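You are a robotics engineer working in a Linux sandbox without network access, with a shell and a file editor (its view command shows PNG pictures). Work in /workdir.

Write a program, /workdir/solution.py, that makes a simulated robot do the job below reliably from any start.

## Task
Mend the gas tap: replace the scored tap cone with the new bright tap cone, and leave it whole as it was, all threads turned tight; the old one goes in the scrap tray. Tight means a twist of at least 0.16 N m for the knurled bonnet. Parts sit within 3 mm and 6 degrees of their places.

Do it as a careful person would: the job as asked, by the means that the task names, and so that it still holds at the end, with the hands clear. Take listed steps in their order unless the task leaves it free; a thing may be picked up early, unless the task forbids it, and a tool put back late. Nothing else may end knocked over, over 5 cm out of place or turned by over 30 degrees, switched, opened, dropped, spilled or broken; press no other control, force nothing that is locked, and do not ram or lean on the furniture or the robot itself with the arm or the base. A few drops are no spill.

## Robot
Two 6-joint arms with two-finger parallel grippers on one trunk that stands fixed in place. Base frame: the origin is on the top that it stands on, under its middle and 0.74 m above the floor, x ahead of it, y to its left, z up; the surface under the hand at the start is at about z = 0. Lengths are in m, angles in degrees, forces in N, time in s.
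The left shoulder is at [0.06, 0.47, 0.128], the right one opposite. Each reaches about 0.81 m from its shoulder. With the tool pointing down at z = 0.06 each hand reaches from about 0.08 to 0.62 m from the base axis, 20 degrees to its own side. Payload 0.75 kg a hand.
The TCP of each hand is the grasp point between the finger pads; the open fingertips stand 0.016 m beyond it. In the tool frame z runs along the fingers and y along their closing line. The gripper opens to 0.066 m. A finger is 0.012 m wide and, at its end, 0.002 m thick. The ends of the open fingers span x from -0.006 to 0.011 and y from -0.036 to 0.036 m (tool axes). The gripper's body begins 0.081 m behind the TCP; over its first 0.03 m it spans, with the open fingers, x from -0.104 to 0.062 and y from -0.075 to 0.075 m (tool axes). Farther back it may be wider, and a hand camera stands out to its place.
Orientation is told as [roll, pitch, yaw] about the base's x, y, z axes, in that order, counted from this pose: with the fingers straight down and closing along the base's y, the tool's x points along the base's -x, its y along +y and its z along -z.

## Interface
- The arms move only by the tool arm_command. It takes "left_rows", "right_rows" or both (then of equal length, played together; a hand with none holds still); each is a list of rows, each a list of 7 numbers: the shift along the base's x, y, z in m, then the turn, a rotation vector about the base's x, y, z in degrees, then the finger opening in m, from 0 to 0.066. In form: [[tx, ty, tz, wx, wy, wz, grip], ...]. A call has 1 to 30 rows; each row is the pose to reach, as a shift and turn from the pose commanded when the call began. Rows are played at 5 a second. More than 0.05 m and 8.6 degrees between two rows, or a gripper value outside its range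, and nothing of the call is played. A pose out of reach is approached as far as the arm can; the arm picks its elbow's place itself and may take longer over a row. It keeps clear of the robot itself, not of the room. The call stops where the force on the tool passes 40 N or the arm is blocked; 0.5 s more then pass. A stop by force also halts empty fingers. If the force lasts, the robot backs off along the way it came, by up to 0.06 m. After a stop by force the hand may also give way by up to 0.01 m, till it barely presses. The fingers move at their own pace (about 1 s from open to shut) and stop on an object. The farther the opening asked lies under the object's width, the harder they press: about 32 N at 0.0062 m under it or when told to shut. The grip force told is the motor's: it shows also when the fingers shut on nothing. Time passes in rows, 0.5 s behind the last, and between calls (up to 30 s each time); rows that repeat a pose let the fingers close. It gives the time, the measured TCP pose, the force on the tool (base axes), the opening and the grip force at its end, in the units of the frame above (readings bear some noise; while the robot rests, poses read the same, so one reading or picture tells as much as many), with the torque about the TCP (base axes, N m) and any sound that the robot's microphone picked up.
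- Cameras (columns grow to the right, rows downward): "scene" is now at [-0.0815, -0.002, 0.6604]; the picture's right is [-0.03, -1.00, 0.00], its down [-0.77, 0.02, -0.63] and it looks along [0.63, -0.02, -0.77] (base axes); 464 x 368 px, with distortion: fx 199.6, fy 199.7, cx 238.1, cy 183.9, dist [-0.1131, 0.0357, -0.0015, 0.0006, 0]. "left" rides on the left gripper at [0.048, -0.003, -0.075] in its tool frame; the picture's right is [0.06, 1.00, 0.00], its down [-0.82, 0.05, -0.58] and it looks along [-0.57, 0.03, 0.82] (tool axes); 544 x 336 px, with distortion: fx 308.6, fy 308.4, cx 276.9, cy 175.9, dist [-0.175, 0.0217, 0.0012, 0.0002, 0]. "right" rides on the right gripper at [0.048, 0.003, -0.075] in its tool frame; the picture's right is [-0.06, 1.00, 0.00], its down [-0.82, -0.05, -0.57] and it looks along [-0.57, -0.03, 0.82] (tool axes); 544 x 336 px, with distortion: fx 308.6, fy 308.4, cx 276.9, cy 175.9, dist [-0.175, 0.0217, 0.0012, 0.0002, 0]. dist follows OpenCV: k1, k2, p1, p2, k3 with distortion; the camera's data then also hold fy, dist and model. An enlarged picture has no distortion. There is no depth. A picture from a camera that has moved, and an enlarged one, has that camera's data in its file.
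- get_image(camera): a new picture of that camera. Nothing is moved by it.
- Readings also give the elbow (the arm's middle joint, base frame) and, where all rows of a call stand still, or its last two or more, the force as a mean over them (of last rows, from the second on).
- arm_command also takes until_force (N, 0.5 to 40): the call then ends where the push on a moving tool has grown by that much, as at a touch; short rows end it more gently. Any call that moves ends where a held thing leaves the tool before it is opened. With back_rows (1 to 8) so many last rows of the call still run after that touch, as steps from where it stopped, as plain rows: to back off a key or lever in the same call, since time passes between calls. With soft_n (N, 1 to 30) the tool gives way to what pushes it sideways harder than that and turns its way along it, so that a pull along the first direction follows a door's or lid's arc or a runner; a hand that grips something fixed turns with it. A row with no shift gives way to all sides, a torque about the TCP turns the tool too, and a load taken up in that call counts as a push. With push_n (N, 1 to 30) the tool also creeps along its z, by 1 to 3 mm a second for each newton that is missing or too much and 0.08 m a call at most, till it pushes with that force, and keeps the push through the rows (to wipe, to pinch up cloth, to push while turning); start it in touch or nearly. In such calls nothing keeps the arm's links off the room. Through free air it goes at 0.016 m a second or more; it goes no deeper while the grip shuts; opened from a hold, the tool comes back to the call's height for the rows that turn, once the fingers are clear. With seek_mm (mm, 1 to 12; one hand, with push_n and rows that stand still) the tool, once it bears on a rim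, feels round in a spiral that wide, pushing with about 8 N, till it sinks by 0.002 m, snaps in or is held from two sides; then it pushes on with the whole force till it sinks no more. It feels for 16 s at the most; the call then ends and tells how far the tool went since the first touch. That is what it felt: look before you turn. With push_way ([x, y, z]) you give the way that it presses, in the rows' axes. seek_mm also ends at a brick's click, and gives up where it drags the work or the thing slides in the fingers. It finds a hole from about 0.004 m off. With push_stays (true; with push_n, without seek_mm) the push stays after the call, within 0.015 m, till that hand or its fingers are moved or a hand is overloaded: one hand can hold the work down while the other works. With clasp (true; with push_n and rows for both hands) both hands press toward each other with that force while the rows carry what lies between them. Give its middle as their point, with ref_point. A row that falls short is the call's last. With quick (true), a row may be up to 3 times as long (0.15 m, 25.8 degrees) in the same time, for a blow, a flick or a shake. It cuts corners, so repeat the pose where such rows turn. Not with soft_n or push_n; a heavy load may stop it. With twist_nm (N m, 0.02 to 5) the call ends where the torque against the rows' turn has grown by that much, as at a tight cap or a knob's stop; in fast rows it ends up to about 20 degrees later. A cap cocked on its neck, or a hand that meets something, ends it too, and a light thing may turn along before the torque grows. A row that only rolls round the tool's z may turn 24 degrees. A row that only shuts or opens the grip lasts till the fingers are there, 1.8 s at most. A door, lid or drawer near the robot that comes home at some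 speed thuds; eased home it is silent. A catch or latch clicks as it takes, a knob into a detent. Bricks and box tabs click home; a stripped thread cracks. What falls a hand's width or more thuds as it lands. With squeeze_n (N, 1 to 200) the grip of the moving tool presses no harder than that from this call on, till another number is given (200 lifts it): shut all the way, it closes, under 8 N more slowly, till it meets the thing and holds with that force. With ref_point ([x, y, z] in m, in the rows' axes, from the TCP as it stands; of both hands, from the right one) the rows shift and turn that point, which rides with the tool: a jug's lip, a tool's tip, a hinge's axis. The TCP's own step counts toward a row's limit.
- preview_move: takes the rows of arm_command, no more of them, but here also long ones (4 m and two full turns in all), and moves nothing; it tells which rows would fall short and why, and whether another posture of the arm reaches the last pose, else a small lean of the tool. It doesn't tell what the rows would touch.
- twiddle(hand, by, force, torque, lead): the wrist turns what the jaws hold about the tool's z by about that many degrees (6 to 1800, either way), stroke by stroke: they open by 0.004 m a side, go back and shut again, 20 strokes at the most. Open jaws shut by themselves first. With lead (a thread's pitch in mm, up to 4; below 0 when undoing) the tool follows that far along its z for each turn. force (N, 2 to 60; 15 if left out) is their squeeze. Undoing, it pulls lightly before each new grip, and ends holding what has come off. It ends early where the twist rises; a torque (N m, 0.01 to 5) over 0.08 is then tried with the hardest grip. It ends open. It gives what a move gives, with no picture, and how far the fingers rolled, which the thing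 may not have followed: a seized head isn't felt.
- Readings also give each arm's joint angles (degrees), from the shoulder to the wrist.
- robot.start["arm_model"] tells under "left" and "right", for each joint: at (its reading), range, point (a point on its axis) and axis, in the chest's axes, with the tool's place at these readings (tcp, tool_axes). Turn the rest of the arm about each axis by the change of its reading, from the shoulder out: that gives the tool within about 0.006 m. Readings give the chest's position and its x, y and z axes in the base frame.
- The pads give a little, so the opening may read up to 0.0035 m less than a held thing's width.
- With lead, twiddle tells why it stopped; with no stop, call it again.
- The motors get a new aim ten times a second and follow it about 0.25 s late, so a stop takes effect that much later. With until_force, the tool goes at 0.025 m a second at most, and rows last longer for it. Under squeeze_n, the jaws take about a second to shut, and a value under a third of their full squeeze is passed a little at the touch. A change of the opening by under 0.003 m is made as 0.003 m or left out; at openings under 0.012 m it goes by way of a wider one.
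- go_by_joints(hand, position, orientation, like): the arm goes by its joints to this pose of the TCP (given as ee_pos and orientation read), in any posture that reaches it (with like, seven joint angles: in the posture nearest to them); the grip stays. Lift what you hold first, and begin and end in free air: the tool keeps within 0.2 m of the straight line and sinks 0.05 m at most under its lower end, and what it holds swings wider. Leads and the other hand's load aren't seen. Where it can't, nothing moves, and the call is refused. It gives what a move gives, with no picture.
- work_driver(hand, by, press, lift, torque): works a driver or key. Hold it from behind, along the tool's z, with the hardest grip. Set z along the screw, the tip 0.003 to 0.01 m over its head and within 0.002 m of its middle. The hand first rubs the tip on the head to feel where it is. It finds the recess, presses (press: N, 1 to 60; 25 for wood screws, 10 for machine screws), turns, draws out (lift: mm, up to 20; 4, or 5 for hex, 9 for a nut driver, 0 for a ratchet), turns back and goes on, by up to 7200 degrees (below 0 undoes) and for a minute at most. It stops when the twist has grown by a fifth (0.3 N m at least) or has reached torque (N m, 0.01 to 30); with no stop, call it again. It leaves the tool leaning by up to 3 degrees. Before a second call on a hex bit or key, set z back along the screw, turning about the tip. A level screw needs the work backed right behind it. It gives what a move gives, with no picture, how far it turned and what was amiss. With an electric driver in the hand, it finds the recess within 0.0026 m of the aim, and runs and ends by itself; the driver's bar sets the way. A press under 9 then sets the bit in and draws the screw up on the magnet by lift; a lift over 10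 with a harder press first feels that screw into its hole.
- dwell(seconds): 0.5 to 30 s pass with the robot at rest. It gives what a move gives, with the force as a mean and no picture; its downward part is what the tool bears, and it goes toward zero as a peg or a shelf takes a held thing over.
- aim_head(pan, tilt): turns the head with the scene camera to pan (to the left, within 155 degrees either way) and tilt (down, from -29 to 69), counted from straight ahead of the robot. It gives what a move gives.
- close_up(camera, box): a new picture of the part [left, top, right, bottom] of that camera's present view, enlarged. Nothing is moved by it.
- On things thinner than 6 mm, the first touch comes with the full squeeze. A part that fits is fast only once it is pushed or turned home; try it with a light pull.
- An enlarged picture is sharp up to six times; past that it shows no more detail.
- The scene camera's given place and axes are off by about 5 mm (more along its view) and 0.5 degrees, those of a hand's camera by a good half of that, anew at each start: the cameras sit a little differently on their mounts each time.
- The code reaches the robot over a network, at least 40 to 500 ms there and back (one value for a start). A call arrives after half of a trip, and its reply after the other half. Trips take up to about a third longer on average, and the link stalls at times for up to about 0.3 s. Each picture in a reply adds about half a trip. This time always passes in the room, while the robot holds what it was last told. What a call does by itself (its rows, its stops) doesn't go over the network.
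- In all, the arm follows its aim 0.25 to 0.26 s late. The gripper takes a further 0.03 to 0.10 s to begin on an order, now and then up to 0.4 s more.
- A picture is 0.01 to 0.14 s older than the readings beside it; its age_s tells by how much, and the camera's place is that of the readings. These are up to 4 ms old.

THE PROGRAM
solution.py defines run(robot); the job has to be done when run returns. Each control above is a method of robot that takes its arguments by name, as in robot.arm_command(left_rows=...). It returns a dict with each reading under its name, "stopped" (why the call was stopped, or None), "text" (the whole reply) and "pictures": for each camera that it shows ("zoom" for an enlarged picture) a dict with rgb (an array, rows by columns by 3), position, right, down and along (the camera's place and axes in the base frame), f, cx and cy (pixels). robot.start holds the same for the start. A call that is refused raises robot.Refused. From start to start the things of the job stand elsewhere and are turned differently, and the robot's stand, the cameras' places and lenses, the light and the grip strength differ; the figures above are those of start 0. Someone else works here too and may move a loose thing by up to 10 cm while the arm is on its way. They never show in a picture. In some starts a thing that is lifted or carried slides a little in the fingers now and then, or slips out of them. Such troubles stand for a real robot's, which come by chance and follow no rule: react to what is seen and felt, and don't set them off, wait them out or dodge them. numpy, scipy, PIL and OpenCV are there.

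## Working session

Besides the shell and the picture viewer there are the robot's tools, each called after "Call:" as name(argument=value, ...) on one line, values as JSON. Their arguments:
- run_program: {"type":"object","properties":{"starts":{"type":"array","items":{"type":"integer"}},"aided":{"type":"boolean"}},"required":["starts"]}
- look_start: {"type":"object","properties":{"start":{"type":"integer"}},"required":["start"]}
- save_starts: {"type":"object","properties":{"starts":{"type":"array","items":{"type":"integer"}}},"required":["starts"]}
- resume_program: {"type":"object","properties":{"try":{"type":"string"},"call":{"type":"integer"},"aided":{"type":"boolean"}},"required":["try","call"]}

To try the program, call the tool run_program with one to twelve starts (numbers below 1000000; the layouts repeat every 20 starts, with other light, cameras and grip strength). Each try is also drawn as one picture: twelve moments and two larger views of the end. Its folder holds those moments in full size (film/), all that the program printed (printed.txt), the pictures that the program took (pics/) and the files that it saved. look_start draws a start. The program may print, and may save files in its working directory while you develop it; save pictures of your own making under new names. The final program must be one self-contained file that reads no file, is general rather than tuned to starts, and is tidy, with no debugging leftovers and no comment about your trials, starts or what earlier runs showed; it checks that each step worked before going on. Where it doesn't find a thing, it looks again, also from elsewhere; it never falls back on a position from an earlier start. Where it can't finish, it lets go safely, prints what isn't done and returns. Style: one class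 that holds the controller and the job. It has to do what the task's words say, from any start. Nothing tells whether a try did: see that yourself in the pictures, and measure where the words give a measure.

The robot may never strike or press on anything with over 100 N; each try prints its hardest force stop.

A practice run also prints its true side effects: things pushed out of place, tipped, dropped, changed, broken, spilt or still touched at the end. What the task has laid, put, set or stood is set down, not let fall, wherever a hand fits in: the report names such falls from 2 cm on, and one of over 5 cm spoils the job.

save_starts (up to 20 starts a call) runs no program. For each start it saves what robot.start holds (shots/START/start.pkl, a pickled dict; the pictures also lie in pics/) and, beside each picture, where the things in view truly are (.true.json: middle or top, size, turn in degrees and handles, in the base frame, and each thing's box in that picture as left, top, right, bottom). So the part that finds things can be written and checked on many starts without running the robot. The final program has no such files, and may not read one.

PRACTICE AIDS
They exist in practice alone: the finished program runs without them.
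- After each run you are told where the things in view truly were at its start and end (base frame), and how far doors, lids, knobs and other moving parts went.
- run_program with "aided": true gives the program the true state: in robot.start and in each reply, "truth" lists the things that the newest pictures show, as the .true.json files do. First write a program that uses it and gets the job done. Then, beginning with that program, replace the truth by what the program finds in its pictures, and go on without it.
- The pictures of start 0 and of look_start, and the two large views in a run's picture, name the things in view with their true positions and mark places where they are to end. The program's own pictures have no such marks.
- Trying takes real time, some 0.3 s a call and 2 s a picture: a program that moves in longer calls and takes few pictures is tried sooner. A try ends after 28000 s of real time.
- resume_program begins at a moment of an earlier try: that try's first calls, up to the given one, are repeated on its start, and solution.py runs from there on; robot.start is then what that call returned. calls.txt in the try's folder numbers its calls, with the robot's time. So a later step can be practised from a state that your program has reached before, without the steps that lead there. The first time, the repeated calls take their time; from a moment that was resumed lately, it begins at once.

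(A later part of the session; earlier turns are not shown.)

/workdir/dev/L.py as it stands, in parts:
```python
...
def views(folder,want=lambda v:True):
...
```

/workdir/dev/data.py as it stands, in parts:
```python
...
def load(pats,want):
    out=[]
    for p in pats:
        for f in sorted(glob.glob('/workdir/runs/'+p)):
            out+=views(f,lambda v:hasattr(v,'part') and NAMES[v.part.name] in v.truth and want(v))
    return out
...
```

```bash
cd /workdir && cat src/30_sight.py
```

```text
    # ---------------------------------------------------------------- hand cameras

    def camera_in_tool(self, arm, errors):
        origin, axes = arm.mount
        return origin + errors[6:9], turn(errors[9:12]) @ axes

    def camera_pose(self, arm, joints, errors):
        return composed(self.true_pose(arm, joints, errors), self.camera_in_tool(arm, errors))

    def look(self, arm, around=None, radius=0.04):
        """A picture from the arm's camera with its true pose: the whole, or enlarged around a point."""
        joints = self.joints(arm)
        if around is None:
            view = make_view(self.call("get_image", camera=arm.side)["pictures"][arm.side])
        else:
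            pose = self.camera_pose(arm, joints, arm.errors)
            box = box_around(arm.lens, around + radius * circle(8) @ pose[1].T, pose)
            view = make_view(self.call("close_up", camera=arm.side, box=box)["pictures"]["zoom"])
        view.joints = self.inverse(arm, *composed(view.pose, within(arm.mount, (np.zeros(3), np.eye(3)))), joints)[0]
        view.in_tool = self.camera_in_tool(arm, arm.errors)
        view.pose = self.camera_pose(arm, view.joints, arm.errors)
        cover_fingers(view, self.gap(arm))
        return view

    def viewpoint(self, target, yaw, lean, distance, aside):
        """A station from which the hand's camera sees the target."""
        place = target + tool_axes(yaw, lean) @ (aside, 0, -distance)
        return np.r_[place[:2], max(place[2], self.travel_height(lean))], yaw, lean

    def lookout(self, place, yaw, lean):
        return self.viewpoint(place * FLAT + 0.03 * UP, yaw, np.clip(lean, 0, 0.5), 0.1, 0.05)

    def calibrate_fingers(self, arm, view):
        """Learn from the open fingers where the camera sits on the hand."""
        view.clear[:] = 1
        edges, shifts = finger_edges(), grid(9 * MM, 7 * MM, 12 * MM, step=MM)
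        errors = arm.errors.copy()
        errors[6:9] -= shifts[np.argmax(edge_scores(view, edges, view.in_tool, shifts, 3))]
        for reaches in ((4, 3), (2, 2)):
            fit = align(view, lambda eye: edges, lambda state: self.camera_in_tool(arm, state),
                        errors, arm.certainty, reaches)
            errors = fit.state
        if fit.support > 0.8:
            arm.errors, arm.certainty = fit.state, fit.information
        return fit.support > 0.8

    def calibrate_joints(self, arm, view, search):
        """Learn the arm's errors from a view of the tap's plate."""
        count, place = len(arm.errors), self.true_pose(arm, view.joints)[0]
        start = np.r_[arm.errors, np.zeros(6)]
        information = np.diag(np.r_[np.zeros(count), VIEW_SPREAD ** -2.0])
        information[:count, :count] = arm.certainty

        def pose_at(state):
            origin, axes = self.camera_pose(arm, view.joints, state[:count])
            swing = turn(state[-3:])
            return within(self.tap, (place + swing @ (origin - place) + state[-6:-3], swing @ axes))

        if search:
            yaws = turn_vector(self.tap[1])[2] + np.radians(np.arange(-9, 10, 3))
            _, seen, yaw = match(view, plate_marks(), self.tap[0] + grid(0.05, 0.05, 0, step=0.0025), yaws)
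            corners = frame_of(PLATE, 8)
            expected = project(view, corners, pose_at(start))
            misses = (project(view, seen + corners @ turn(UP * yaw).T) - expected).ravel()
            slopes = np.column_stack([(project(view, corners, pose_at(start + step)) - expected).ravel()
                                      for step in 1e-5 * np.eye(len(start))]) / 1e-5
            start = start + np.linalg.solve(information + slopes.T @ slopes / 25, slopes.T @ misses / 25)
        fit = align(view, lambda eye: plate_edges(eye, self.stack_top()), pose_at, start, information,
                    (8, 8, 6, 4, 3, 2, 2) if search else (6, 4, 3, 2, 2))
        if fit.support < 0.7 or fit.count < 40:
            return False
        arm.errors = fit.state[:count]
        arm.certainty = np.linalg.inv(np.linalg.inv(fit.information)[:count, :count])
        return True

    def calibrate(self, arm):
        """Learn where the hand truly is, from views of its fingers and of the tap's plate."""
        bearing, inward = self.bearing(arm, self.tap[0]), math.copysign(DEGREE, arm.shoulder[1])
        fingers_seen, views = False, 0
        arm.grip = OPEN
        for twist, distance, aside in ((0, 0.18, 0.09), (45, 0.17, 0.08), (-30, 0.17, 0.08), (15, 0.1, 0.08),
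                                       (0, 0.15, 0.05), (25, 0.2, 0.1), (-15, 0.19, 0.11), (35, 0.14, 0.1)):
            yaw = bearing + twist * inward
            stations = (self.viewpoint(self.tap[0] + 0.03 * UP, yaw, lean, distance, aside)
                        for lean in (LEANS if arm is self.main else LEANS[2:]))
            station = next((station for station in stations if self.can_be_at(arm, station)), None)
            if station is None:
                continue
            if not fingers_seen:
                self.travel(arm, arm.shoulder * (1, 0.6, 0) + (0.14 + 0.02 * views, 0, 0.22), yaw, 0.0)
                fingers_seen = self.calibrate_fingers(arm, self.look(arm))
            self.travel(arm, *station)
            views += self.calibrate_joints(arm, self.look(arm), search=views == 0)
            if fingers_seen and views >= 5:
                break
        if not fingers_seen or views < 3:
            raise RuntimeError(f"the {arm.side} hand could not be set against the tap")
        arm.calibrated = True

    def tap_axis(self, arm):
        """Where this arm finds the tap's axis on the table."""
        return np.median([self.tap[0]] + arm.axis_seen, axis=0) * FLAT

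    # ---------------------------------------------------------------- scene camera

    def scene_view(self, centre, reach):
        """An enlarged picture of the table around a point, with both arms out of the way."""
        for arm in self.arms:
            self.park(arm)
        box = box_around(self.head, centre + frame_of((reach, reach), 8), self.head.pose)
        return make_view(self.call("close_up", camera="scene", box=box)["pictures"]["zoom"])

    def aim_head(self, pan):
        self.call("aim_head", pan=pan, tilt=56)
        self.head = make_view(self.call("get_image", camera="scene")["pictures"]["scene"])

    def survey(self):
        """Find the tap, the leaflet and the tray, and see where the mat is free."""
        for pan in (0, 25, -25):
            self.aim_head(pan)
            view = self.scene_view(TABLE, 0.4)
            if self.find_tap(view):
                break
        else:
            raise RuntimeError("the tap was not found")
        score, place, yaw = match(view, leaflet_marks(), self.tap[0] + (0.22, 0, 0) + grid(0.16, 0.24, 0, step=0.008),
                                  np.radians(np.arange(-36, 37, 3)))
        self.leaflet = (place, turn(UP * yaw)) if score > 0.3 else None
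        self.find_tray()
        spots = TABLE + grid(0.25, 0.4, 0, step=0.01)
        disc = grid(0.05, 0.05, 0, step=0.005)
        self.free = spots[share_of(view, "mat", spots[:, None] + disc[apart(disc, 0) < 0.051]) > 0.99]
        self.main = min(self.arms, key=lambda arm: apart(arm.shoulder, self.tap[0]) - 0.05 * arm.shoulder[1])

    def find_tap(self, view):
        knob = self.parts["knob"]
        marks = plate_marks() + [("red", 0.01 * circle(6) + (knob.seat + 2 * knob.half) * UP)]
        _, place, yaw = match(view, marks, TABLE + grid(0.2, 0.3, 0, step=0.008), np.radians(np.arange(-90, 90, 15)))
        view = self.scene_view(place + 0.04 * UP, 0.13)
        score, place, yaw = match(view, marks, place + grid(0.016, 0.016, 0, step=0.002), yaw + np.radians(np.arange(-15, 16, 3)))

        def frame(state):
            return np.r_[state[:2], 0.0], turn(UP * state[2])

        fit = align(view, lambda eye: plate_edges(eye, self.stack_top()), lambda state: within(frame(state), view.pose),
                    np.r_[place[:2], yaw], np.diag([1e4, 1e4, 1e2]), (6, 4, 3, 2, 2))
        if score < 0.25 or fit.support < 0.35:
            return False
        self.tap = frame(fit.state)
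        for part in self.parts.values():
            if part.at == "tap":
                part.place = self.tap[0] + (part.seat + part.half) * UP
        return True

    def find_tray(self):
        """Find the scrap tray: in a view of the whole table, then in views of its two ends."""
        for centre, reach in ((TABLE, 0.4), (TABLE - (0, 0.3, 0), 0.3), (TABLE + (0, 0.3, 0), 0.3)):
            view, marks = self.scene_view(centre, reach), tray_marks()
            _, place, yaw = match(view, marks, centre + grid(0.75 * reach, 1.2 * reach, 0, step=0.012),
                                  np.radians(np.arange(0, 180, 15)))
            score, place, yaw = match(view, marks, place + grid(0.012, 0.012, 0, step=0.003),
                                      yaw + np.radians(np.arange(-12, 13, 3)))
            if score > 0.4:
                self.tray = place, turn(UP * yaw)
                return
        raise RuntimeError("the scrap tray was not found")

    # ---------------------------------------------------------------- finding parts

    def ground_at(self, place):
        """The height and the tint of what a part would rest on here."""
        for frame, half, ground in ((self.tray, TRAY, (TRAY_FLOOR, "red")), (self.tap, PLATE, (PLATE[2], "slate"))):
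            if frame and (np.abs((place - frame[0]) @ frame[1]) < half)[:2].all():
                return ground
        return 0.0, "mat"

    def spot(self, view, part, centre, reach, before=None):
        """Points around a centre where this part may rest; known things, and what was there before, are ruled out."""
        for other in self.parts.values():
            if other is not part and other.seen:
                cover(view, part_hull(other, (other.place, other.axes), 2 * MM))
        for half in (*(0.9 * FITTINGS), (0.02, 0.02, NECK_TOP)):
            corners = frame_of(half, 8) @ self.tap[1].T + self.tap[0]
            cover(view, np.concatenate([corners + 0.015 * UP, corners + half[2] * UP]))
        if before is not None and before is not view:
            view.tints[part.tint] = tinted(view, part.tint) * changed(view, before)
        return [foot for foot in spot_part(view, part, centre, reach, self.ground_at)
                if not self.leaflet or (foot - self.leaflet[0]) @ self.leaflet[1][:, 0] < 0]

    def guesses(self, part):
        """Places to look at for a part, with scores: what the scene camera suggests, then all the table."""
        fits = []
        for tile, centre in enumerate(TILES):
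            view = self.scene_view(centre, 0.18)
            feet = self.spot(view, part, centre, 0.15, self.first_views.setdefault(tile, view))
            fits += [identify(view, part, foot, self.ground_at) for foot in feet]
        yield from [(fit.place, fit.score) for fit in sorted(fits, key=lambda fit: -fit.score)[:4] if fit.score > 0.1]
        last = self.tap[0] if part.place is None else part.place
        for place in [last] + sorted(TABLE + grid(0.16, 0.32, 0, step=0.16), key=lambda place: apart(place, last)):
            yield place, 0.0

    def find(self, part):
        """Find a part that is not where it was thought to be."""
        if part.at == "perch" and self.find_on_tap(part):
            return
        part.at, tried = "table", []
        for place, score in self.guesses(part):
            if all(apart(place, other) > 0.02 for other in tried):
                tried.append(place)
                arm = self.go_and_look(place)
                if arm and (self.sight(arm, part, place, max(0.3, 0.65 - score / 2)) or self.scan(arm, part, place)):
                    return
        raise RuntimeError(f"the {part.name} was not found")

    def go_and_look(self, place):
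        """Bring the handiest camera to a lookout over this place, and return its arm."""
        choices = []
        for arm in self.arms:
            for lean in LEANS[::2]:
                for twist in TWISTS[::2]:
                    station = self.lookout(place, self.bearing(arm, place) + twist, lean)
                    eye = composed((station[0], tool_axes(*station[1:])), arm.mount)[0] - self.tap[0]
                    hidden = behind_box(eye, np.array([place - self.tap[0]]), (-0.05, -0.05, 0), (0.05, 0.05, self.stack_top()))
                    cost = self.awkwardness(arm, station, self.walls()) + 3 * hidden[0] + 3 * (not arm.calibrated)
                    choices.append((cost, arm, station))
        for cost, arm, station in sorted(choices, key=lambda choice: choice[0]):
            if cost < math.inf and self.can_be_at(arm, station):
                if not arm.calibrated:
                    self.calibrate(arm)
                arm.grip = OPEN
                self.travel(arm, *station)
                return arm
        return None

    def sight(self, arm, part, place, least):
        """Whether the hand's camera shows a loose part at this place with such a score; notes how it rests."""
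        fit = identify(self.look(arm, place * FLAT + part.half * UP, 0.05), part, place * FLAT, self.ground_at)
        part.seen = fit.score > least
        if part.seen:
            part.place, part.axes = fit.place, fit.axes
            part.at = "tray" if self.ground_at(fit.place)[1] == "red" else "table"
        return part.seen

    def scan(self, arm, part, centre):
        """Whether the hand's camera shows a loose part anywhere around a point."""
        return any(self.sight(arm, part, foot, 0.65) for foot in self.spot(self.look(arm), part, centre, 0.12))

    def find_on_tap(self, part):
        """See whether a part that slipped over the tap has stayed on it."""
        arm = self.main
        axis = self.tap_axis(arm)
        arm.grip = OPEN
        self.travel(arm, axis + self.travel_height(0) * UP, self.bearing(arm, axis), 0.0)
        seat = axis + (part.seat + part.half) * UP
        view = self.look(arm, seat + 0.01 * UP, 0.05)
        fits = [fit_part(view, part, (seat + rise * UP, part.axes), (3 * MM, 3 * MM, 3 * MM, 0.1, 0.1, 0))
                for rise in np.arange(0, 0.04, 0.005)]
        best = max(fits, key=lambda fit: self.likeness(view, part, fit) - 3 * np.linalg.norm(fit.place - seat))
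        part.seen = self.likeness(view, part, best) > 0.3
        if part.seen:
            part.place, part.axes = best.place, best.axes
        return part.seen

    def likeness(self, view, part, fit):
        """How well a fit agrees with the picture, by edges and by colour."""
        own = part_marks(part, fit.axes, view.pose[0] - fit.place)[0]
        return fit.support * min(1.0, 0.4 + share_of(view, part.tint, fit.place + own))

    def measure(self, arm, part):
        """Check in a close view that a part is at its place, and sharpen that."""
        view = self.look(arm, part.place)
        fit = fit_part(view, part, (part.place, part.axes), freedom(part, part.axes, 2 * MM))
        if self.likeness(view, part, fit) < 0.25:
            return False
        if part.at != "tap" or part.name != "spring":
            part.place, part.axes = fit.place, fit.axes
            if part.at == "tap" and fit.support > 0.55:
                arm.axis_seen.append(fit.place)
        return True

    def read_passage(self, arm, part):
        """See which way a standing cone's cross hole runs, and make that its x."""
        first = arm.yaw
        for twist in np.radians([0, 70, -70, 40, -40]):
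            station = self.lookout(part.place, first + twist, 0.45)
            if self.awkwardness(arm, station, self.walls()) < math.inf and self.can_be_at(arm, station):
                self.travel(arm, *station)
                view = self.look(arm, part.place, 0.03)
                part.place = fit_part(view, part, (part.place, part.axes), (2 * MM, 2 * MM, MM, 0, 0, 0)).place
                yaw = passage_of(view, part)
                if yaw is not None:
                    part.axes = turn(UP * yaw)
                    return

    def held_pose(self, arm):
        return composed(self.true_pose(arm), arm.held.in_tool)

    def holds(self, arm):
        return arm.grip == 0 and abs(self.gap(arm) + 1.2 * MM - arm.width) < 2.5 * MM

    def check_hold(self, arm):
        """Whether the part is still held; sees how it lies in the fingers by now."""
        part = arm.held
        if not self.holds(arm):
            return False
        view = self.look(arm, self.held_pose(arm)[0])
        (origin, axes), up = part.in_tool, tool_axes(0, arm.lean)[2]
        clear = part.name != "spring"  # the coil's outline does not tell a shift across from one down
        fits = [fit_part(view, part, (origin - sunk * up + (across * clear, 0, 0), axes),
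                         (3 * MM * clear, 0.3 * MM, 3 * MM, 0, 0.06 * clear, 0), view.in_tool)
                for sunk in (0, 4 * MM, 8 * MM) for across in (0, 4 * MM, -4 * MM)]
        best = max(fits, key=lambda fit: fit.support - 20 * np.linalg.norm(fit.place - origin))
        if best.support > 0.5:
            part.in_tool = best.place, best.axes
        return True
```

```bash
cd /workdir && cat src/40_job.py; cat src/90_run.py.txt
```

```text
    # ---------------------------------------------------------------- planning

    def stack_top(self):
        return max([NECK_TOP] + [part.place[2] + part.half if part.at == "perch" else part.seat + 2 * part.half
                                 for part in self.parts.values() if part.at in ("tap", "perch")])

    def walls(self):
        """The tall things, as boxes (centre, axes, half sides): the robot's trunk and the leaflet."""
        boxes = [(np.zeros(3), np.eye(3), (0.05, 0.05, 0.8))]
        if self.leaflet:
            boxes.append((*composed(self.leaflet, ((0.02, 0, 0), turn([0, LEAFLET_SLOPE, 0]))), (0.02, 0.23, 0.31)))
        return boxes

    def obstacles(self, part, on_tap):
        """All the boxes that the hand has to clear when it works at this part."""
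        boxes = self.walls() + [(*self.tap, half) for half in (PLATE, *FITTINGS)]
        if not on_tap:
            boxes.append((*self.tap, (0.02, 0.02, self.stack_top())))
        if self.tray:
            for outward in circle(4):
                half = np.where(np.abs(outward) > 0.5, 0.004, TRAY)
                boxes.append((*composed(self.tray, (outward * (TRAY - 0.007), np.eye(3))), half))
        for other in self.parts.values():
            if other.name != part.name and other.seen and other.at in ("table", "tray"):
                boxes.append((other.place, other.axes, (0.75 * other.radius, 0.75 * other.radius, other.half)))
        return boxes

    def room(self, pose, boxes, opening=OPEN):
        """How far the hand at this pose keeps from the boxes, and its body from the table."""
        body, fingers = (pose[0] + hull @ pose[1].T for hull in (body_hull(), finger_hull(opening)))
        return min([body[:, 2].min()] + [box_distance(np.concatenate([body, fingers]), *box).min() for box in boxes])

    def awkwardness(self, arm, station, boxes, opening=OPEN):
        """The cost of having the hand at a station; infinite where it does not fit."""
        place, yaw, lean = station
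        pose = place, tool_axes(yaw, lean)
        bend, twist = self.elbow_bend(arm, *pose), abs(yaw - self.bearing(arm, place))
        room = self.room(pose, boxes, opening) if bend > STRAIGHTEST_ELBOW else 0
        if room < MM:
            return math.inf
        return 0.6 * twist + 2.5 * abs(lean) + 4 * max(0, 0.6 - bend) + 200 * max(0, 0.02 - room)

    def can_work_at(self, arm, station, held=None):
        """Whether the arm reaches a station, and the place over it from which it comes down."""
        place, yaw, lean = station
        return self.can_be_at(arm, station, (np.r_[place[:2], self.travel_height(lean, held)], yaw, lean))

    def grip_on(self, part, yaw, lean, goal_lean):
        """The station that takes a part so that the fingertips clear the ground now and at its goal."""
        tool = tool_axes(yaw, lean)
        pinch = PINCH * (0, 0, 1) if part.name == "bonnet" else PINCH
        axes = tool.T @ part.axes
        origin = pinch - part.pinch * axes[:, 2] * (stands(part.axes) or part.half > 0.02 and not crosswise(axes))
        for upright in (tool_axes(0, lean), tool_axes(0, goal_lean)):
            ground = origin @ upright[2] - rest_height(part, upright @ axes)
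            origin = origin - upright[2] * max(0, ground + 1.5 * MM - (FINGERTIPS @ upright[2]).min())
        return part.place - tool @ origin, yaw, lean

    def setting(self, part, in_tool, foot, yaw, slant):
        """The station at which a part that is held so rests on this point at this slant."""
        origin, axes = in_tool
        lean = 0.0 if crosswise(axes) else wrapped(signed_slant(TOOL_DOWN @ axes, 0) - slant)
        return foot + rest_height(part, stance(0, slant)) * UP - tool_axes(yaw, lean) @ origin, yaw, lean

    def best_goal(self, arm, part, in_tool, feet, slant):
        """The cheapest way to set a part that is held so on one of these points, or None."""
        boxes, goals = self.obstacles(part, feet[0][2] > 0.03), []
        opening = min(width_in(part, in_tool[1]) + 0.02, OPEN)
        for rank, foot in enumerate(feet):
            for twist in TWISTS:
                station = self.setting(part, in_tool, foot, self.bearing(arm, foot) + twist, slant)
                cost = 0.4 * rank + self.awkwardness(arm, station, boxes, opening)
                cost += 2 * abs(math.sin(slant) * (tool_axes(twist, station[2]) @ in_tool[1])[0, 2])  # best lying across the arm
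                goals.append(SimpleNamespace(cost=cost, foot=foot, yaw=station[1], slant=slant, station=station))
        for goal in sorted(goals, key=lambda goal: goal.cost)[:40]:
            there = SimpleNamespace(**vars(part))
            there.in_tool, there.at = in_tool, "table"
            there.place, there.axes = composed((goal.station[0], tool_axes(*goal.station[1:])), in_tool)
            if goal.cost < math.inf and self.can_work_at(arm, goal.station, there):
                if goal.foot[2] > 0 or not lies(there.axes) or self.can_tip_up(arm, there):
                    return goal
        return None

    def can_tip_up(self, arm, part):
        return any(hold.cost < 7 and self.can_take(part, hold) for hold in self.holds_for(arm, part, 0.0))

    def can_take(self, part, hold):
        """Whether the arm reaches a hold and, for a loose part, the lookout before it."""
        lookout = self.lookout(part.place, *hold.station[1:])
        return self.can_work_at(hold.arm, hold.station) and (part.at in ("tap", "perch") or (
            self.awkwardness(hold.arm, lookout, self.walls()) < math.inf and self.can_be_at(hold.arm, lookout)))

    def holds_for(self, arm, part, slant):
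        """The ways in which this arm could take a part that is to end at this slant."""
        bearing, boxes = self.bearing(arm, part.place), self.obstacles(part, part.at in ("tap", "perch"))
        yaws, leans = bearing + TWISTS, TIPPING_LEANS if abs(slant - slant_of(part.axes)) > 1 else LEANS
        if lies(part.axes):
            quarters = np.arange(0, 4, 1 if leans is LEANS else 2) * math.pi / 2
            yaws = bearing + wrapped(yaw_of(part.axes[:, 2]) + quarters - bearing)
            leans = TIPPING_LEANS[1::3] if leans is LEANS else leans
        for yaw, lean in itertools.product(yaws, [0.0] if part.name == "bonnet" and part.at == "tap" else leans):
            axes = tool_axes(yaw, lean).T @ part.axes
            extra = 2 * sum(side == arm.side and abs(wrapped(yaw - other)) < 0.5 for side, other in part.failed)
            extra += (arm is not self.main) + 3 * crosswise(axes)
            for goal_slant in {slant, -slant}:
                goal_lean = self.setting(part, (UP, axes), UP, yaw, goal_slant)[2]
                if abs(goal_lean) > TIPPING_LEANS[-1]:
                    continue
                station = self.grip_on(part, yaw, lean, goal_lean)
                in_tool = within((station[0], tool_axes(yaw, lean)), (part.place, part.axes))
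                there = self.setting(part, in_tool, TABLE, 0.0, goal_slant)[0], tool_axes(0, goal_lean)
                if self.room(there, []) > 4 * MM:
                    openings = np.minimum(width_in(part, axes) + np.array([0.028, 0.01]), OPEN)
                    costs = [self.awkwardness(arm, station, boxes, opening) for opening in openings] + np.array([0, 2])
                    yield SimpleNamespace(cost=costs.min() + extra, opening=openings[costs.argmin()], arm=arm,
                                          station=station, in_tool=in_tool, slant=goal_slant, goal_lean=goal_lean)

    def best_hold(self, part, to, slant):
        """The cheapest hold by which a part can be brought there at this slant, or None."""
        holds = [hold for arm in self.arms for hold in self.holds_for(arm, part, slant) if hold.cost < math.inf]
        best, least, rated = None, math.inf, set()
        for hold in sorted(holds, key=lambda hold: hold.cost):
            kind = hold.arm.side, round(hold.goal_lean, 2), hold.slant
            if hold.cost > least or kind in rated or not self.can_take(part, hold):
                continue
            rated.add(kind)
            goal = self.best_goal(hold.arm, part, hold.in_tool, self.places_on(to, hold.arm, part), hold.slant)
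            if goal and hold.cost + goal.cost < least:
                best, least, hold.to = hold, hold.cost + goal.cost, to
        return best

    def plan(self, part, to):
        """The next hold on the way: straight there, or to a free spot on which the part is better placed."""
        slant = part.rests[np.abs(part.rests - slant_of(part.axes)).argmin()]
        if stands(part.axes) or to == "tray":
            steps = [(to, slant), ("table", slant)]
        else:
            steps = [("table", 0.0 if lies(part.axes) else part.rests[1]), ("table", slant)]
        for step in steps:
            hold = self.best_hold(part, *step)
            if hold:
                return hold
        raise RuntimeError(f"no hand can get at the {part.name}")

    def places_on(self, to, arm, part):
        """Points on which to set a part's foot, the best first."""
        if to == "tap":
            return [self.tap_axis(arm) + (part.seat + THREAD_LENGTH * (part.name == "bonnet")) * UP]
        if to == "tray":
            return [composed(self.tray, ((shift, 0, TRAY_FLOOR), np.eye(3)))[0] for shift in (0, 0.025, -0.025)]
        spots = self.free
        cost = apart(spots, self.tap[0]) + 10 * np.maximum(0, 0.15 - apart(spots, self.tap[0]))
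        cost += 5 * np.maximum(0, np.abs(apart(spots, self.main.shoulder) - 0.38) - 0.11)
        cost += 5 * np.maximum(0, 0.19 - apart(spots, 0)) + 5 * np.maximum(0, apart(spots, arm.shoulder) - 0.6)
        if self.leaflet:
            cost += 5 * np.maximum(0, 0.15 + (spots - self.leaflet[0]) @ self.leaflet[1][:, 0])
        for other in self.parts.values():
            if other is not part and other.seen and other.at == "table":
                cost += 10 * np.maximum(0, 0.1 - apart(spots, other.place))
        chosen = []
        for spot in spots[np.argsort(cost)]:
            if len(chosen) < 6 and all(apart(spot, other) > 0.05 for other in chosen):
                chosen.append(spot)
        return chosen

    # ---------------------------------------------------------------- handling

    def approach(self, part, hold):
        """Bring the open fingers around a part, looking at it again and again on the way."""
        arm, (_, yaw, lean) = hold.arm, hold.station

        def station():
            swing = wrapped(yaw_of(part.axes[:, 2]) - yaw, math.pi / 2) if lies(part.axes) else 0.0
            return self.grip_on(part, yaw + swing, lean, hold.goal_lean)

        arm.grip = OPEN
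        if part.at in ("table", "tray"):
            place, axes = part.place, part.axes
            self.travel(arm, *self.lookout(place, yaw, lean))
            found = self.sight(arm, part, place, 0.3) or self.scan(arm, part, place)
            if not found or apart(part.place, place) > 0.015 or axes[:, 2] @ part.axes[:, 2] < 0.97:
                return False
            if part.name == "new cone" and hold.to == "tap":
                self.read_passage(arm, part)
        place, *angles = station()
        arm.grip = hold.opening
        if self.travel(arm, place + (0.035 if lean < 0.7 else 0.018) * UP, *angles):
            return self.give_up(part, hold)
        for last in (False, True):
            if not self.measure(arm, part) and part.at != "tap":
                part.seen = False
                return self.give_up(part, hold)
            place, arm.yaw, _ = station()
            if not last and self.slide(arm, place) and self.tcp(arm)[2] > place[2] + 3 * MM:
                return self.give_up(part, hold)
            if not last or apart(self.tcp(arm), place) > 1.5 * MM:
                self.settle(arm, place)
        return True

    def give_up(self, part, hold):
        """Leave a part that could not be taken this way."""
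        part.failed.append((hold.arm.side, hold.station[1]))
        self.set_grip(hold.arm, hold.opening)
        self.withdraw(hold.arm)
        return False

    def withdraw(self, arm):
        self.slide(arm, self.tcp(arm) + (0.035 if arm.lean < 0.7 else 0.018) * UP, step=0.01)

    def shut_on(self, arm, part):
        arm.width = width_in(part, self.true_pose(arm)[1].T @ part.axes)
        self.set_grip(arm, 0, squeeze_n=18 if part.name == "spring" else 200)
        return self.holds(arm)

    def take(self, part, hold):
        """Grip a part and lift it clear of what it stands on or in."""
        arm, was = hold.arm, part.at
        if not self.approach(part, hold):
            return False
        if part.name == "bonnet" and was == "tap":
            self.unscrew(arm, part)
        if not self.shut_on(arm, part):
            part.seen = was == "tap"
            return self.give_up(part, hold)
        start = self.tcp(arm)
        origin, axes = within(self.true_pose(arm), (part.place, part.axes))
        squared = unit(axes[:, 2] * ((0, 1, 0) if crosswise(axes) else (1, 0, 1)))
        part.in_tool = origin * (1, 0, 1), turn(np.cross(axes[:, 2], squared)) @ axes
        arm.held, part.at, part.seen = part, "hand", False
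        rise = self.stack_top() + 0.008 + part.half - part.place[2] if was in ("tap", "perch") else 0.012
        stopped = self.slide(arm, start + rise * UP, most=32 if part.name == "knob" else 13)
        if not self.holds(arm):
            return self.lose(arm)
        if stopped and self.tcp(arm)[2] < start[2] + 5 * MM:
            self.let_go(arm, was)
            return self.give_up(part, hold)
        return self.check_hold(arm) or self.lose(arm)

    def lose(self, arm):
        """Note that the held part has left the fingers."""
        part = arm.held
        part.place, part.axes = self.held_pose(arm)
        part.at = "perch" if apart(part.place, self.tap[0]) < 0.03 else "table"
        arm.held = None
        self.set_grip(arm, OPEN)
        self.call("dwell", seconds=3)
        return False

    def let_go(self, arm, at):
        part = arm.held
        part.place, part.axes = self.held_pose(arm)
        part.at, part.seen, arm.held = at, True, None
        self.relax(arm)
        self.set_grip(arm, arm.width + 0.02)

    def carry(self, arm, goal, to):
        """Bring the held part over its goal."""
        part = arm.held
        foot = np.r_[goal.foot[:2], self.stack_top() + 0.016 if to == "tap" else goal.foot[2] + 0.06]
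        stopped = self.travel(arm, *self.setting(part, part.in_tool, foot, goal.yaw, goal.slant))
        return self.check_hold(arm) and not stopped

    def is_clear(self, arm, foot, to):
        """Whether the hand's camera shows bare mat, or the tray's floor, around this point."""
        view = self.look(arm)
        cover(view, part_hull(arm.held, self.held_pose(arm), 3 * MM))
        disc = grid(0.033, 0.033, 0, step=0.003)
        points = foot + disc[apart(disc, 0) < 0.034]
        points = points[shows(view, project(view, points))]
        return len(points) < 20 or share_of(view, "red" if to == "tray" else "mat", points) > 0.9

    def lower(self, arm, goal, seek):
        """Lower the held part till it rests; whether it has come down all the way."""
        part = arm.held

        def station(rise):
            return self.setting(part, part.in_tool, goal.foot + rise * UP, goal.yaw, goal.slant)

        def short():
            return self.tcp(arm)[2] - station(0)[0][2]

        _, arm.yaw, arm.lean = station(0)
        if goal.foot[2] > TRAY_FLOOR:
            self.settle(arm, station(short())[0])
        self.slide(arm, station(3 * MM)[0])
        if self.holds(arm):
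            self.press(arm, 2)
        if seek and short() > 4 * MM and self.holds(arm):
            self.press(arm, 8, seek_mm=5)
        return self.holds(arm) and short() < 4 * MM

    def put(self, arm, to, slant):
        """Set the held part down; where that does not work out, on a free spot."""
        part = arm.held
        for attempt, to in enumerate([to] * 4 + ["table"] * 3):
            goal = self.best_goal(arm, part, part.in_tool, self.places_on(to, arm, part), slant)
            if goal and self.carry(arm, goal, to):
                if to != "tap" and not self.is_clear(arm, goal.foot, to):
                    self.free = self.free[apart(self.free, goal.foot) > 0.05]
                    if to == "tray":
                        self.find_tray()
                    continue
                over = self.tcp(arm)
                if self.lower(arm, goal, seek=to == "tap" and attempt > 0):
                    self.let_go(arm, to)
                    self.withdraw(arm)
                    if stands(part.axes):
                        part.place, part.axes = goal.foot + part.half * UP, turn(np.cross(part.axes[:, 2], UP)) @ part.axes
                    if not self.measure(arm, part):
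                        part.at, part.seen = "perch" if to == "tap" else "table", False
                    return
                if self.holds(arm):
                    self.slide(arm, over)
            if not self.holds(arm):
                self.lose(arm)
                return
        raise RuntimeError(f"the {part.name} could not be set down")

    def bring(self, name, to):
        """Bring a part to the table, the tray or the tap, whatever befalls it on the way."""
        part = self.parts[name]
        part.failed = []
        for _ in range(16):
            if not part.seen:
                self.find(part)
            if part.at == to and (to == "tray" or stands(part.axes)):
                return
            if to == "tray":
                self.find_tray()
            hold = self.plan(part, to)
            if not hold.arm.calibrated:
                self.calibrate(hold.arm)
            if self.take(part, hold):
                self.put(hold.arm, hold.to, hold.slant)
        raise RuntimeError(f"the {name} could not be brought to the {to}")

    # ---------------------------------------------------------------- work on the tap

    def reach_for(self, part):
        """Bring the main hand's open fingers straight down around a part on the tap."""
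        arm = self.main
        for twist in (0, 0.5, -0.5):
            station = self.grip_on(part, self.bearing(arm, part.place) + twist, 0.0, 0.0)
            if self.approach(part, SimpleNamespace(arm=arm, station=station, goal_lean=0.0, opening=min(part.width + 0.028, OPEN))):
                return arm
        raise RuntimeError(f"the hand did not get to the {part.name}")

    def open_and_roll(self, arm, part, angle):
        """Let go of a part on the tap, roll the wrist to this angle and centre the fingers on the part."""
        self.relax(arm)
        self.set_grip(arm, part.width + 0.015)
        self.roll(arm, angle)
        self.settle(arm, self.grip_on(part, arm.yaw, 0.0, 0.0)[0])

    def regrip(self, arm, part, angle):
        for _ in range(3):
            self.open_and_roll(arm, part, angle)
            if self.shut_on(arm, part):
                return
        raise RuntimeError(f"the {part.name} could not be gripped")

    def leave(self, arm, part):
        self.open_and_roll(arm, part, 0.0)
        self.withdraw(arm)

    def unscrew(self, arm, part):
        """Turn the bonnet off its thread; the open fingers end around it as they began."""
        angle, turned = self.wrist(arm), 0.0
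        part.place = self.tap_axis(arm) + (part.seat + THREAD_LENGTH / 2 + part.half) * UP
        for _ in range(8):
            self.regrip(arm, part, -STROKE)
            self.roll(arm, STROKE)
            turned += (self.wrist(arm) + STROKE) * self.holds(arm)
            if turned > THREAD_TURN + math.pi / 2:
                break
        part.place = part.place + THREAD_LENGTH / 2 * UP
        self.open_and_roll(arm, part, angle)

    def tighten(self, arm, part):
        """With a fresh grip, turn the bonnet on in small steps; whether it holds against the full twist."""
        self.regrip(arm, part, 0.0)
        rest = self.reading[arm.side + "_moment"][2]
        for _ in range(14):
            self.roll(arm, self.wrist(arm) - 2 * DEGREE)
            if self.reading[arm.side + "_moment"][2] - max(rest, 0) > TIGHT:
                return self.holds(arm)
        return False

    def screw_on(self, part):
        """Run the bonnet down its thread and tighten it; whether it is home and tight."""
        arm, turned, tight = self.reach_for(part), 0.0, False
        part.place = self.tap_axis(arm) + (part.seat + THREAD_LENGTH / 2 + part.half) * UP
        for _ in range(8):
            self.regrip(arm, part, STROKE)
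            push = dict(push_n=4) if turned < 2 * math.pi or turned > THREAD_TURN + math.pi else {}
            stopped = self.roll(arm, -STROKE, step=12 * DEGREE, twist_nm=0.2, **push)
            turned += STROKE - self.wrist(arm)
            tight = bool(stopped) and self.tighten(arm, part)
            if tight:
                break
        self.leave(arm, part)
        part.place = part.place - THREAD_LENGTH / 2 * UP
        return tight and turned > 0.7 * THREAD_TURN and self.measure(arm, part)

    def press_home(self, part):
        """Push the knob down its spindle; whether it has snapped on."""
        arm = self.reach_for(part)
        for force in (20, 25, 30, 30):
            if "snap" not in self.heard:
                self.regrip(arm, part, self.wrist(arm))
                self.press(arm, force, rows=8)
        self.leave(arm, part)
        return "snap" in self.heard and self.measure(arm, part)

    def line_up(self, part):
        """Turn the cone in its seat so that its cross hole runs along the pipes."""
        angle = wrapped(yaw_of(self.tap[1][:, 1]) - yaw_of(part.axes[:, 0]), math.pi)
        arm = self.reach_for(part)
        self.regrip(arm, part, self.wrist(arm))
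        self.roll(arm, self.wrist(arm) + angle)
        self.leave(arm, part)
        part.axes = turn(UP * angle) @ part.axes
        return self.measure(arm, part)

    def fit(self, name, finish=None):
        """Put a part on the tap and finish it there; one that does not go home is taken off and put on anew."""
        for _ in range(3):
            self.heard = ""
            self.bring(name, "tap")
            if finish is None or finish(self.parts[name]):
                return
            self.bring(name, "table")
        raise RuntimeError(f"the {name} would not go home")

    # ---------------------------------------------------------------- the job

    def get_ready(self):
        for arm in self.arms:
            self.take_aim(arm)
        self.survey()
        self.calibrate(self.main)
        self.find(self.parts["new cone"])

    def retire(self):
        """Set down what is held, and take the hands out of the way."""
        for arm in self.arms:
            if arm.held:
                self.slide(arm, self.tcp(arm) * FLAT, most=9)
                self.let_go(arm, "table")
            self.set_grip(arm, OPEN)
            self.park(arm)

    def mend(self):
        steps = [("find the tap, the tray and the new cone", self.get_ready),
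                 ("pull off the knob", self.bring, "knob", "table"),
                 ("unscrew the bonnet", self.bring, "bonnet", "table"),
                 ("take out the spindle", self.bring, "spindle", "table"),
                 ("take out the spring", self.bring, "spring", "table"),
                 ("put the scored cone in the scrap tray", self.bring, "old cone", "tray"),
                 ("put in the new cone", self.fit, "new cone", self.line_up),
                 ("put back the spring", self.fit, "spring"),
                 ("put back the spindle", self.fit, "spindle"),
                 ("screw the bonnet tight", self.fit, "bonnet", self.screw_on),
                 ("press the knob home", self.fit, "knob", self.press_home)]
        try:
            while steps:
                _, action, *arguments = steps[0]
                action(*arguments)
                steps.pop(0)
            print("The tap is mended.")
        except (RuntimeError, self.robot.Refused) as trouble:
            print(f"Stopped: {trouble}. Not done: {'; '.join(step[0] for step in steps)}.")
        try:
            self.retire()
        except self.robot.Refused as trouble:
            print(f"The hands are not clear: {trouble}")


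def run(robot):
    TapRepair(robot).mend()
```

```bash
cd /workdir && sed -n 252,285p src/10_geom.py; cat dev/rec.py dev/x5.py mk.sh final.sh dev/seg.sh dev/ed.py
```

```text
    the edges that show from an eye in that frame. start and information are the prior.
    """
    state = np.array(start, float)
    for reach in reaches:
        pose = pose_at(state)
        edges = edges_at(pose[0])
        edges = edges[shows(view, project(view, edges[:, 0], pose))]
        if len(edges) < 8:
            return SimpleNamespace(state=state, information=information, support=0.0, count=0)
        pixels, normals = edge_normals(view, edges, pose)
        offsets, found = find_edges(view, pixels, normals, edges[:, 3], reach)
        slopes = np.column_stack([((project(view, edges[:, 0], pose_at(state + step)) - pixels) * normals).sum(1)
                                  for step in 1e-5 * np.eye(len(state))]) / 1e-5
        change = np.zeros(len(state))
        for width in (reach, reach / 2, reach / 3, reach / 4, reach / 4):
            misses = offsets - slopes @ change
            weights = found / (1 + (misses / width) ** 2) ** 2 / max(1.0, reach / 2) ** 2
            total = information + slopes.T @ (weights[:, None] * slopes)
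            change = np.linalg.solve(total, slopes.T @ (weights * offsets) + information @ (start - state))
        state = state + change
    good = found & (np.abs(offsets - slopes @ change) < 1.0)
    return SimpleNamespace(state=state, information=total, support=good.mean(), count=int(good.sum()),
                           pose=pose_at(state), edges=edges, good=good)


def edge_scores(view, edges, pose, shifts, width):
    """For each shift of the model, how much of it lies on edges."""
    _, normals = edge_normals(view, edges, pose)
    pixels = project(view, edges[None, :, 0] + shifts[:, None], pose)
    step = sample(view.image, pixels + width * normals) - sample(view.image, pixels - width * normals)
    return (np.tanh(edge_strength(step, edges[:, 3]) / 40) * shows(view, pixels)).mean(1)


# -------------------------------------------------------------------- models of the things


# ---- development only
import pickle, sys, traceback, functools
np.set_printoptions(suppress=True, linewidth=200, precision=2)
NAMES = {'knob': 'tap knob', 'bonnet': 'knurled bonnet', 'spindle': 'tap spindle', 'spring': 'tap spring', 'old cone': 'scored tap cone', 'new cone': 'bright tap cone'}
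D = SimpleNamespace(log=[], views=[], depth=0, truth={}, stack=[], job=None, last=None, tap=None, seen={}, states={}, base=0)
def log(*a): D.log.append('  ' * D.depth + ' '.join(str(x) for x in a))
class Rec:
    def __init__(s, robot):
        s.r = robot; s.start = robot.start; s.Refused = robot.Refused; s.log = [('start', {}, s.strip(robot.start))]; s.take(robot.start)
    def strip(s, r):
        r = dict(r); r['pictures'] = {k: {a: b for a, b in p.items() if a != 'rgb'} for k, p in r['pictures'].items()}; return r
    def take(s, r):
        D.last = r
        if r['pictures'] and 'truth' in r:
            D.truth = {t['name']: t for t in r['truth'] if 'centre' in t}; D.seen.update(D.truth)
            if D.tap is None and 'tap knob' in D.truth: D.tap = np.array(D.truth['tap knob']['centre']) * FLAT
    def __getattr__(s, name):
        def f(**k):
            r = getattr(s.r, name)(**k); s.log.append((name, k, s.strip(r))); s.take(r)
            if r.get('stopped') or r.get('heard'): log('!! call', len(s.log) - 1, 't', r.get('clock'), r.get('stopped') or '', r.get('heard') or '')
            return r
        return f
def mm(p): return '(' + ','.join('%.1f' % (x * 1e3) for x in p) + ')'
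def brief(x):
    if isinstance(x, SimpleNamespace):
        if hasattr(x, 'goal_lean'): return 'hold %s c%.1f yaw%.0f lean%.0f>%.0f open%.0f %s s%.0f' % (x.arm.side, getattr(x, 'cost', 0), x.station[1] / DEGREE, x.station[2] / DEGREE, x.goal_lean / DEGREE, x.opening * 1e3, getattr(x, 'to', ''), getattr(x, 'slant', 0) / DEGREE)
        if hasattr(x, 'foot'): return 'goal c%.1f %s yaw%.0f lean%.0f' % (x.cost, mm(x.foot), x.yaw / DEGREE, x.station[2] / DEGREE)
        if hasattr(x, 'support'): return 'fit %.2f/%d' % (x.support, x.count) + (' score %.2f' % x.score if hasattr(x, 'score') else '') + (' %s s%.0f y%.0f' % (mm(x.place), slant_of(x.axes) / DEGREE, yaw_of(x.axes[:, 2]) / DEGREE) if hasattr(x, 'place') else '')
        return getattr(x, 'name', None) or getattr(x, 'side', 'view')[0]
    if isinstance(x, np.ndarray): return mm(x) if x.shape == (3,) else '[]'
    if isinstance(x, (list, tuple)): return '[' + ' '.join(brief(y) for y in x) + ']'
    if isinstance(x, (float, np.floating)): return '%.3g' % x
    return str(x)
def state(job, args):
    out = ''
    for a in args:
        if isinstance(a, SimpleNamespace) and hasattr(a, 'side'):
            r = job.reading; p, R = job.true_pose(a)
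            out += ' | tcp %s tilt %.1f F %s Mz %.2f gap %.1f' % (mm(p), math.degrees(np.linalg.norm(R[:, 2] - tool_axes(a.yaw, a.lean)[:, 2])), [round(x) for x in r[a.side + '_wrist_force']], r[a.side + '_moment'][2], job.gap(a) * 1e3)
    return out
def verdict(job, part):
    t = D.truth.get(NAMES[part.name])
    if t is None or D.tap is None or job.tap is None or part.place is None: return ''
    arm = [a for a in job.arms if a.held is part]
    p, R = job.held_pose(arm[0]) if arm else (part.place, part.axes)
    return ' | truth-est %s tilt %s/%.0f yaw %s/%.0f' % (mm(np.array(t['centre']) - D.tap - (p - job.tap[0])), t['tilt'], slant_of(R) / DEGREE, t['yaw'], yaw_of(R[:, 0]) / DEGREE)
def checkpoint(job):
    for v in [job.head] + [a.lens for a in job.arms]: v.image = v.clear = None; v.tints = {}
    D.states[len(job.robot.log) - 1 + D.base] = pickle.dumps(({k: x for k, x in vars(job).items() if k not in ('robot', 'reading', 'first_views')}, D.tap))
def wrap(name):
    f = getattr(TapRepair, name)
    def g(job, *a, **k):
        at = len(D.log); D.log.append(''); head = '  ' * D.depth + '%s[%d] %s' % (name, len(job.robot.log) + D.base, ' '.join(brief(x) for x in a)); D.log[at] = head + ' ...'
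        if name in ('bring', 'take', 'put', 'find', 'lower', 'screw_on', 'press_home'): checkpoint(job)
        D.depth += 1; D.stack.append((name, [x for x in a if hasattr(x, 'profile')] or [x.held for x in a if getattr(x, 'held', None)]))
        try: r = f(job, *a, **k)
        finally: D.depth -= 1; ps = D.stack.pop()[1]
        if name == 'move_over' and r is None and len(D.log) == at + 1: D.log.pop(); return r
        D.log[at] = head + ' -> ' + brief(r) + (state(job, a) if name in STATE else '') + (verdict(job, ps[0]) if ps and name in JUDGE else '')
        if name.startswith('calibrate'): D.log[at] += ' ' + str(np.degrees(a[0].errors[:6])) + str(a[0].errors[[6, 7, 8, 12, 13]] * 1e3)
        if name == 'survey': D.log[at] += ' tap %s %.1f true %s tray %s leaf %s free %d main %s' % (mm(job.tap[0]), turn_vector(job.tap[1])[2] / DEGREE, brief(D.tap), brief(job.tray), brief(job.leaflet), len(job.free), job.main.side)
        if name == 'bring': D.log[at] += ' t=%.0f' % job.reading['clock']
        return r
    setattr(TapRepair, name, g)
def wrap_view(name):
    f = getattr(TapRepair, name)
    def g(job, *a, **k):
        v = f(job, *a, **k); d = {k: x for k, x in vars(v).items() if k not in ('image', 'tints', 'clear')}
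        d.update(call=len(job.robot.log) - 1, cam=list(D.last['pictures'])[0], truth=D.truth, tap=job.tap, true_tap=D.tap, stack=[n for n, _ in D.stack], top=job.stack_top())
        ps = [p[0] for _, p in D.stack if p]
        if ps: d['part'] = pickle.loads(pickle.dumps(ps[-1]))
        if name == 'look': d.update(gap=job.gap(a[0]), tool=job.true_pose(a[0], v.joints), side=a[0].side)
        D.views.append(d); return v
    setattr(TapRepair, name, g)
def wrap_function(name):
    f = globals()[name]
    def g(*a, **k):
        D.stack.append((name, []))
        try: r = f(*a, **k)
        finally: D.stack.pop()
        if not any(n in ('spot_part', 'fit_part', 'identify', 'check_hold') for n, _ in D.stack): log('.' + name, brief(r))
        return r
    globals()[name] = g
STATE = {'slide', 'settle', 'press', 'shut_on', 'let_go', 'lower', 'carry', 'roll', 'screw_on', 'unscrew', 'tighten'}
JUDGE = {'sight', 'scan', 'measure', 'find', 'check_hold', 'find_on_tap', 'read_passage', 'line_up'}
for n in STATE | JUDGE | {'bring', 'take', 'put', 'approach', 'plan', 'survey', 'calibrate', 'calibrate_joints', 'calibrate_fingers', 'lose', 'find_tap', 'find_tray', 'is_clear', 'give_up', 'go_and_look', 'press_home', 'likeness', 'move_over'} | set(globals().get('MORE', ())):
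    if hasattr(TapRepair, n): wrap(n)
for n in ('look', 'scene_view'): wrap_view(n)
for n in ('spot_part', 'identify', 'fit_part', 'align', 'passage_of'): wrap_function(n)
def run(robot):
    rec = Rec(robot)
    try:
        if 'STATE_BLOB' in globals():
            import base64, zlib; D.job = TapRepair.__new__(TapRepair); d, D.tap = pickle.loads(zlib.decompress(base64.b64decode(STATE_BLOB))); vars(D.job).update(d, first_views={}, robot=rec, reading=robot.start); D.base = STATE_CALL
            if 'left_ee_pos' not in robot.start: D.job.call('dwell', seconds=0.5)
        else: D.job = TapRepair(rec)
        globals().get('experiment', TapRepair.mend)(D.job); print('done', D.job.reading['clock'])
    except Exception: log(traceback.format_exc()); print(traceback.format_exc()[-400:])
    finally:
        if type(robot).__name__ != 'Replay':
            pickle.dump(rec.log, open('calls.pkl', 'wb')); pickle.dump(D.states, open('states.pkl', 'wb')); pickle.dump(D.views, open('views.pkl', 'wb')); open('log.txt', 'w').write('\n'.join(D.log) + '\n')
import random
def experiment(job):
    rng = random.Random(int(abs(job.reading['left_ee_pos'][0]) * 1e4))
    plain = TapRepair.carry; done = set()
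    def carry(self, arm, goal, to):
        part = arm.held; key = part.name, self.dropping_to
        if key not in done and rng.random() < globals().get('CHANCE', 0.3):
            here = self.tcp(arm); f = rng.uniform(0.1, 0.9)
            height = self.travel_height(arm.lean, part) if rng.random() < 0.7 else here[2]
            there = here + f * (goal.foot - here) * FLAT * (height > here[2] or here[2] > 0.1)
            self.move(arm, (np.r_[here[:2], max(height, here[2])], arm.yaw, arm.lean), (np.r_[there[:2], max(height, here[2])], arm.yaw, arm.lean))
            log('DROP', part.name, 'from', mm(self.tcp(arm)))
            self.set_grip(arm, min(arm.width + 0.012, OPEN)); self.set_grip(arm, 0)
        done.add(key)
        return plain(self, arm, goal, to)
    TapRepair.carry = carry
    bring = TapRepair.bring
    def bring2(self, name, to):
        self.dropping_to = to; return bring(self, name, to)
    TapRepair.bring = bring2
    job.mend()
#!/bin/bash
cd /workdir; cat src/*.py dev/rec.py "$@" > solution.py; python3 -m py_compile solution.py
#!/bin/bash
cd /workdir; cat src/*.py src/90_run.py.txt > solution.py; python3 -m py_compile solution.py; wc -l solution.py
#!/bin/bash
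# seg.sh RUN FROM TO [egrep -v pattern]
python3 - "$@" <<'PY'
import re,sys
run,a,b=sys.argv[1],int(sys.argv[2]),int(sys.argv[3]); skip=sys.argv[4] if len(sys.argv)>4 else 'likeness|fit_part'
n=0
for l in open('/workdir/runs/'+run+'/log.txt'):
    m=re.match(r'\s*\w+\[(\d+)\]',l)
    if m: n=int(m[1])
    if a<=n<=b and not re.search(skip,l): print(re.sub(r'^( +)',lambda m:' '*(len(m[1])//2),l.rstrip())[:170])
PY
def edit(f,*pairs):
    s=open('/workdir/src/'+f).read()
    for a,b in pairs:
        assert s.count(a)==1,(f,a,s.count(a))
        s=s.replace(a,b)
    open('/workdir/src/'+f,'w').write(s)
def between(f,a,b,new):
    s=open('/workdir/src/'+f).read(); i=s.index(a); j=s.index(b,i) if b else len(s)
    open('/workdir/src/'+f,'w').write(s[:i]+new+s[j:])
```

```bash
cd /workdir && ls runs | tr '\n' ' ' | cut -c1-1500; echo; cat > dev/rests.py <<'E'
import pickle,glob,sys,numpy as np
NOM={'tap knob':(0,87,180),'knurled bonnet':(0,90,180),'tap spindle':(0,102),'tap spring':(0,90,180),'scored tap cone':(0,84),'bright tap cone':(0,84)}
tot=0
for d in sorted(glob.glob('runs/'+sys.argv[1])):
    try: V=pickle.load(open(d+'/views.pkl','rb'))
    except Exception: continue
    seen=set()
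    for v in V:
        if not ('find' in v['stack']) or v.get('true_tap') is None or 'part' not in v: continue
        for n,t in v['truth'].items():
            if n not in NOM: continue
            c=np.array(t['centre']); rel=(c-v['true_tap'])@v['tap'][1]
            if np.hypot(*rel[:2])<0.004 and t['tilt']<5: continue
            if t['tilt']<3 and c[2]<0.032: continue
            k=(n,)+tuple(np.round(c/0.01))
            if k in seen: continue
            seen.add(k); tot+=1
            odd=min(abs(t['tilt']-x) for x in NOM[n])>5
            print(d[5:],v['call'],n,'tilt',t['tilt'],np.round(rel*1e3),'ODD' if odd else '')
print(tot)
E
python3 dev/rests.py '03*'
```

```text
002_start1 003_start0 004_start0 005_start10 005_start16 005_start2 005_start9 006_start9 007_start0 007_start1 008_start0 008_start1 009_start0 010_start8 011_start8 012_start8 013_start8 014_start8 015_start8 016_start2 016_start8 017_start1 017_start2 017_start8 017_start9 018_start8 019_start8 020_start8 021_start8 022_start8 023_start3 023_start8 024_start3 024_start8 025_start0 025_start1 025_start5 026_start0 026_start1 026_start2 026_start9 027_start0 027_start1 028_start0 028_start1 028_start2 028_start9 029_start1 029_start10 029_start11 029_start12 029_start13 029_start2 029_start3 029_start4 029_start5 029_start6 029_start7 029_start8 030_start21 030_start22 030_start24 030_start26 030_start27 030_start28 030_start31 030_start35 031_start0 031_start12 031_start13 031_start9 032_start1 032_start10 032_start11 032_start14 032_start15 032_start2 032_start3 032_start4 032_start5 032_start6 032_start7 032_start8 033_start16 033_start17 033_start18 033_start19 033_start5 033_start7 

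033_start16 193 tap spindle tilt 102 [  13. -100.    8.] 
033_start16 317 tap spring tilt 90 [  2. -92.   8.] 
033_start17 205 bright tap cone tilt 84 [ 2. 93. 10.] 
033_start17 206 tap spindle tilt 77 [-38.  71.  15.] ODD
033_start18 53 tap knob tilt 90 [-107.  106.   18.] 
033_start18 484 tap knob tilt 180 [-66. 132.  11.] 
033_start18 565 tap spindle tilt 102 [-126.   45.    9.] 
033_start19 59 tap knob tilt 180 [-96. 120.  11.] 
033_start19 396 scored tap cone tilt 84 [ -51. -129.   10.] 
033_start19 453 scored tap cone tilt 84 [ -93. -247.   16.] 
033_start5 157 bright tap cone tilt 82 [-161.   61.   11.] 
033_start5 157 knurled bonnet tilt 90 [-81. 133.  19.] 
033_start5 189 knurled bonnet tilt 90 [-86. 139.  19.] 
033_start5 284 knurled bonnet tilt 90 [-94. 149.  19.] 
033_start5 693 knurled bonnet tilt 90 [ 378. 1093. -720.] 
033_start5 902 tap spring tilt 180 [  7. 298.   7.] 
033_start5 1000 tap spring tilt 180 [ 1. -1. 77.] 
17
```

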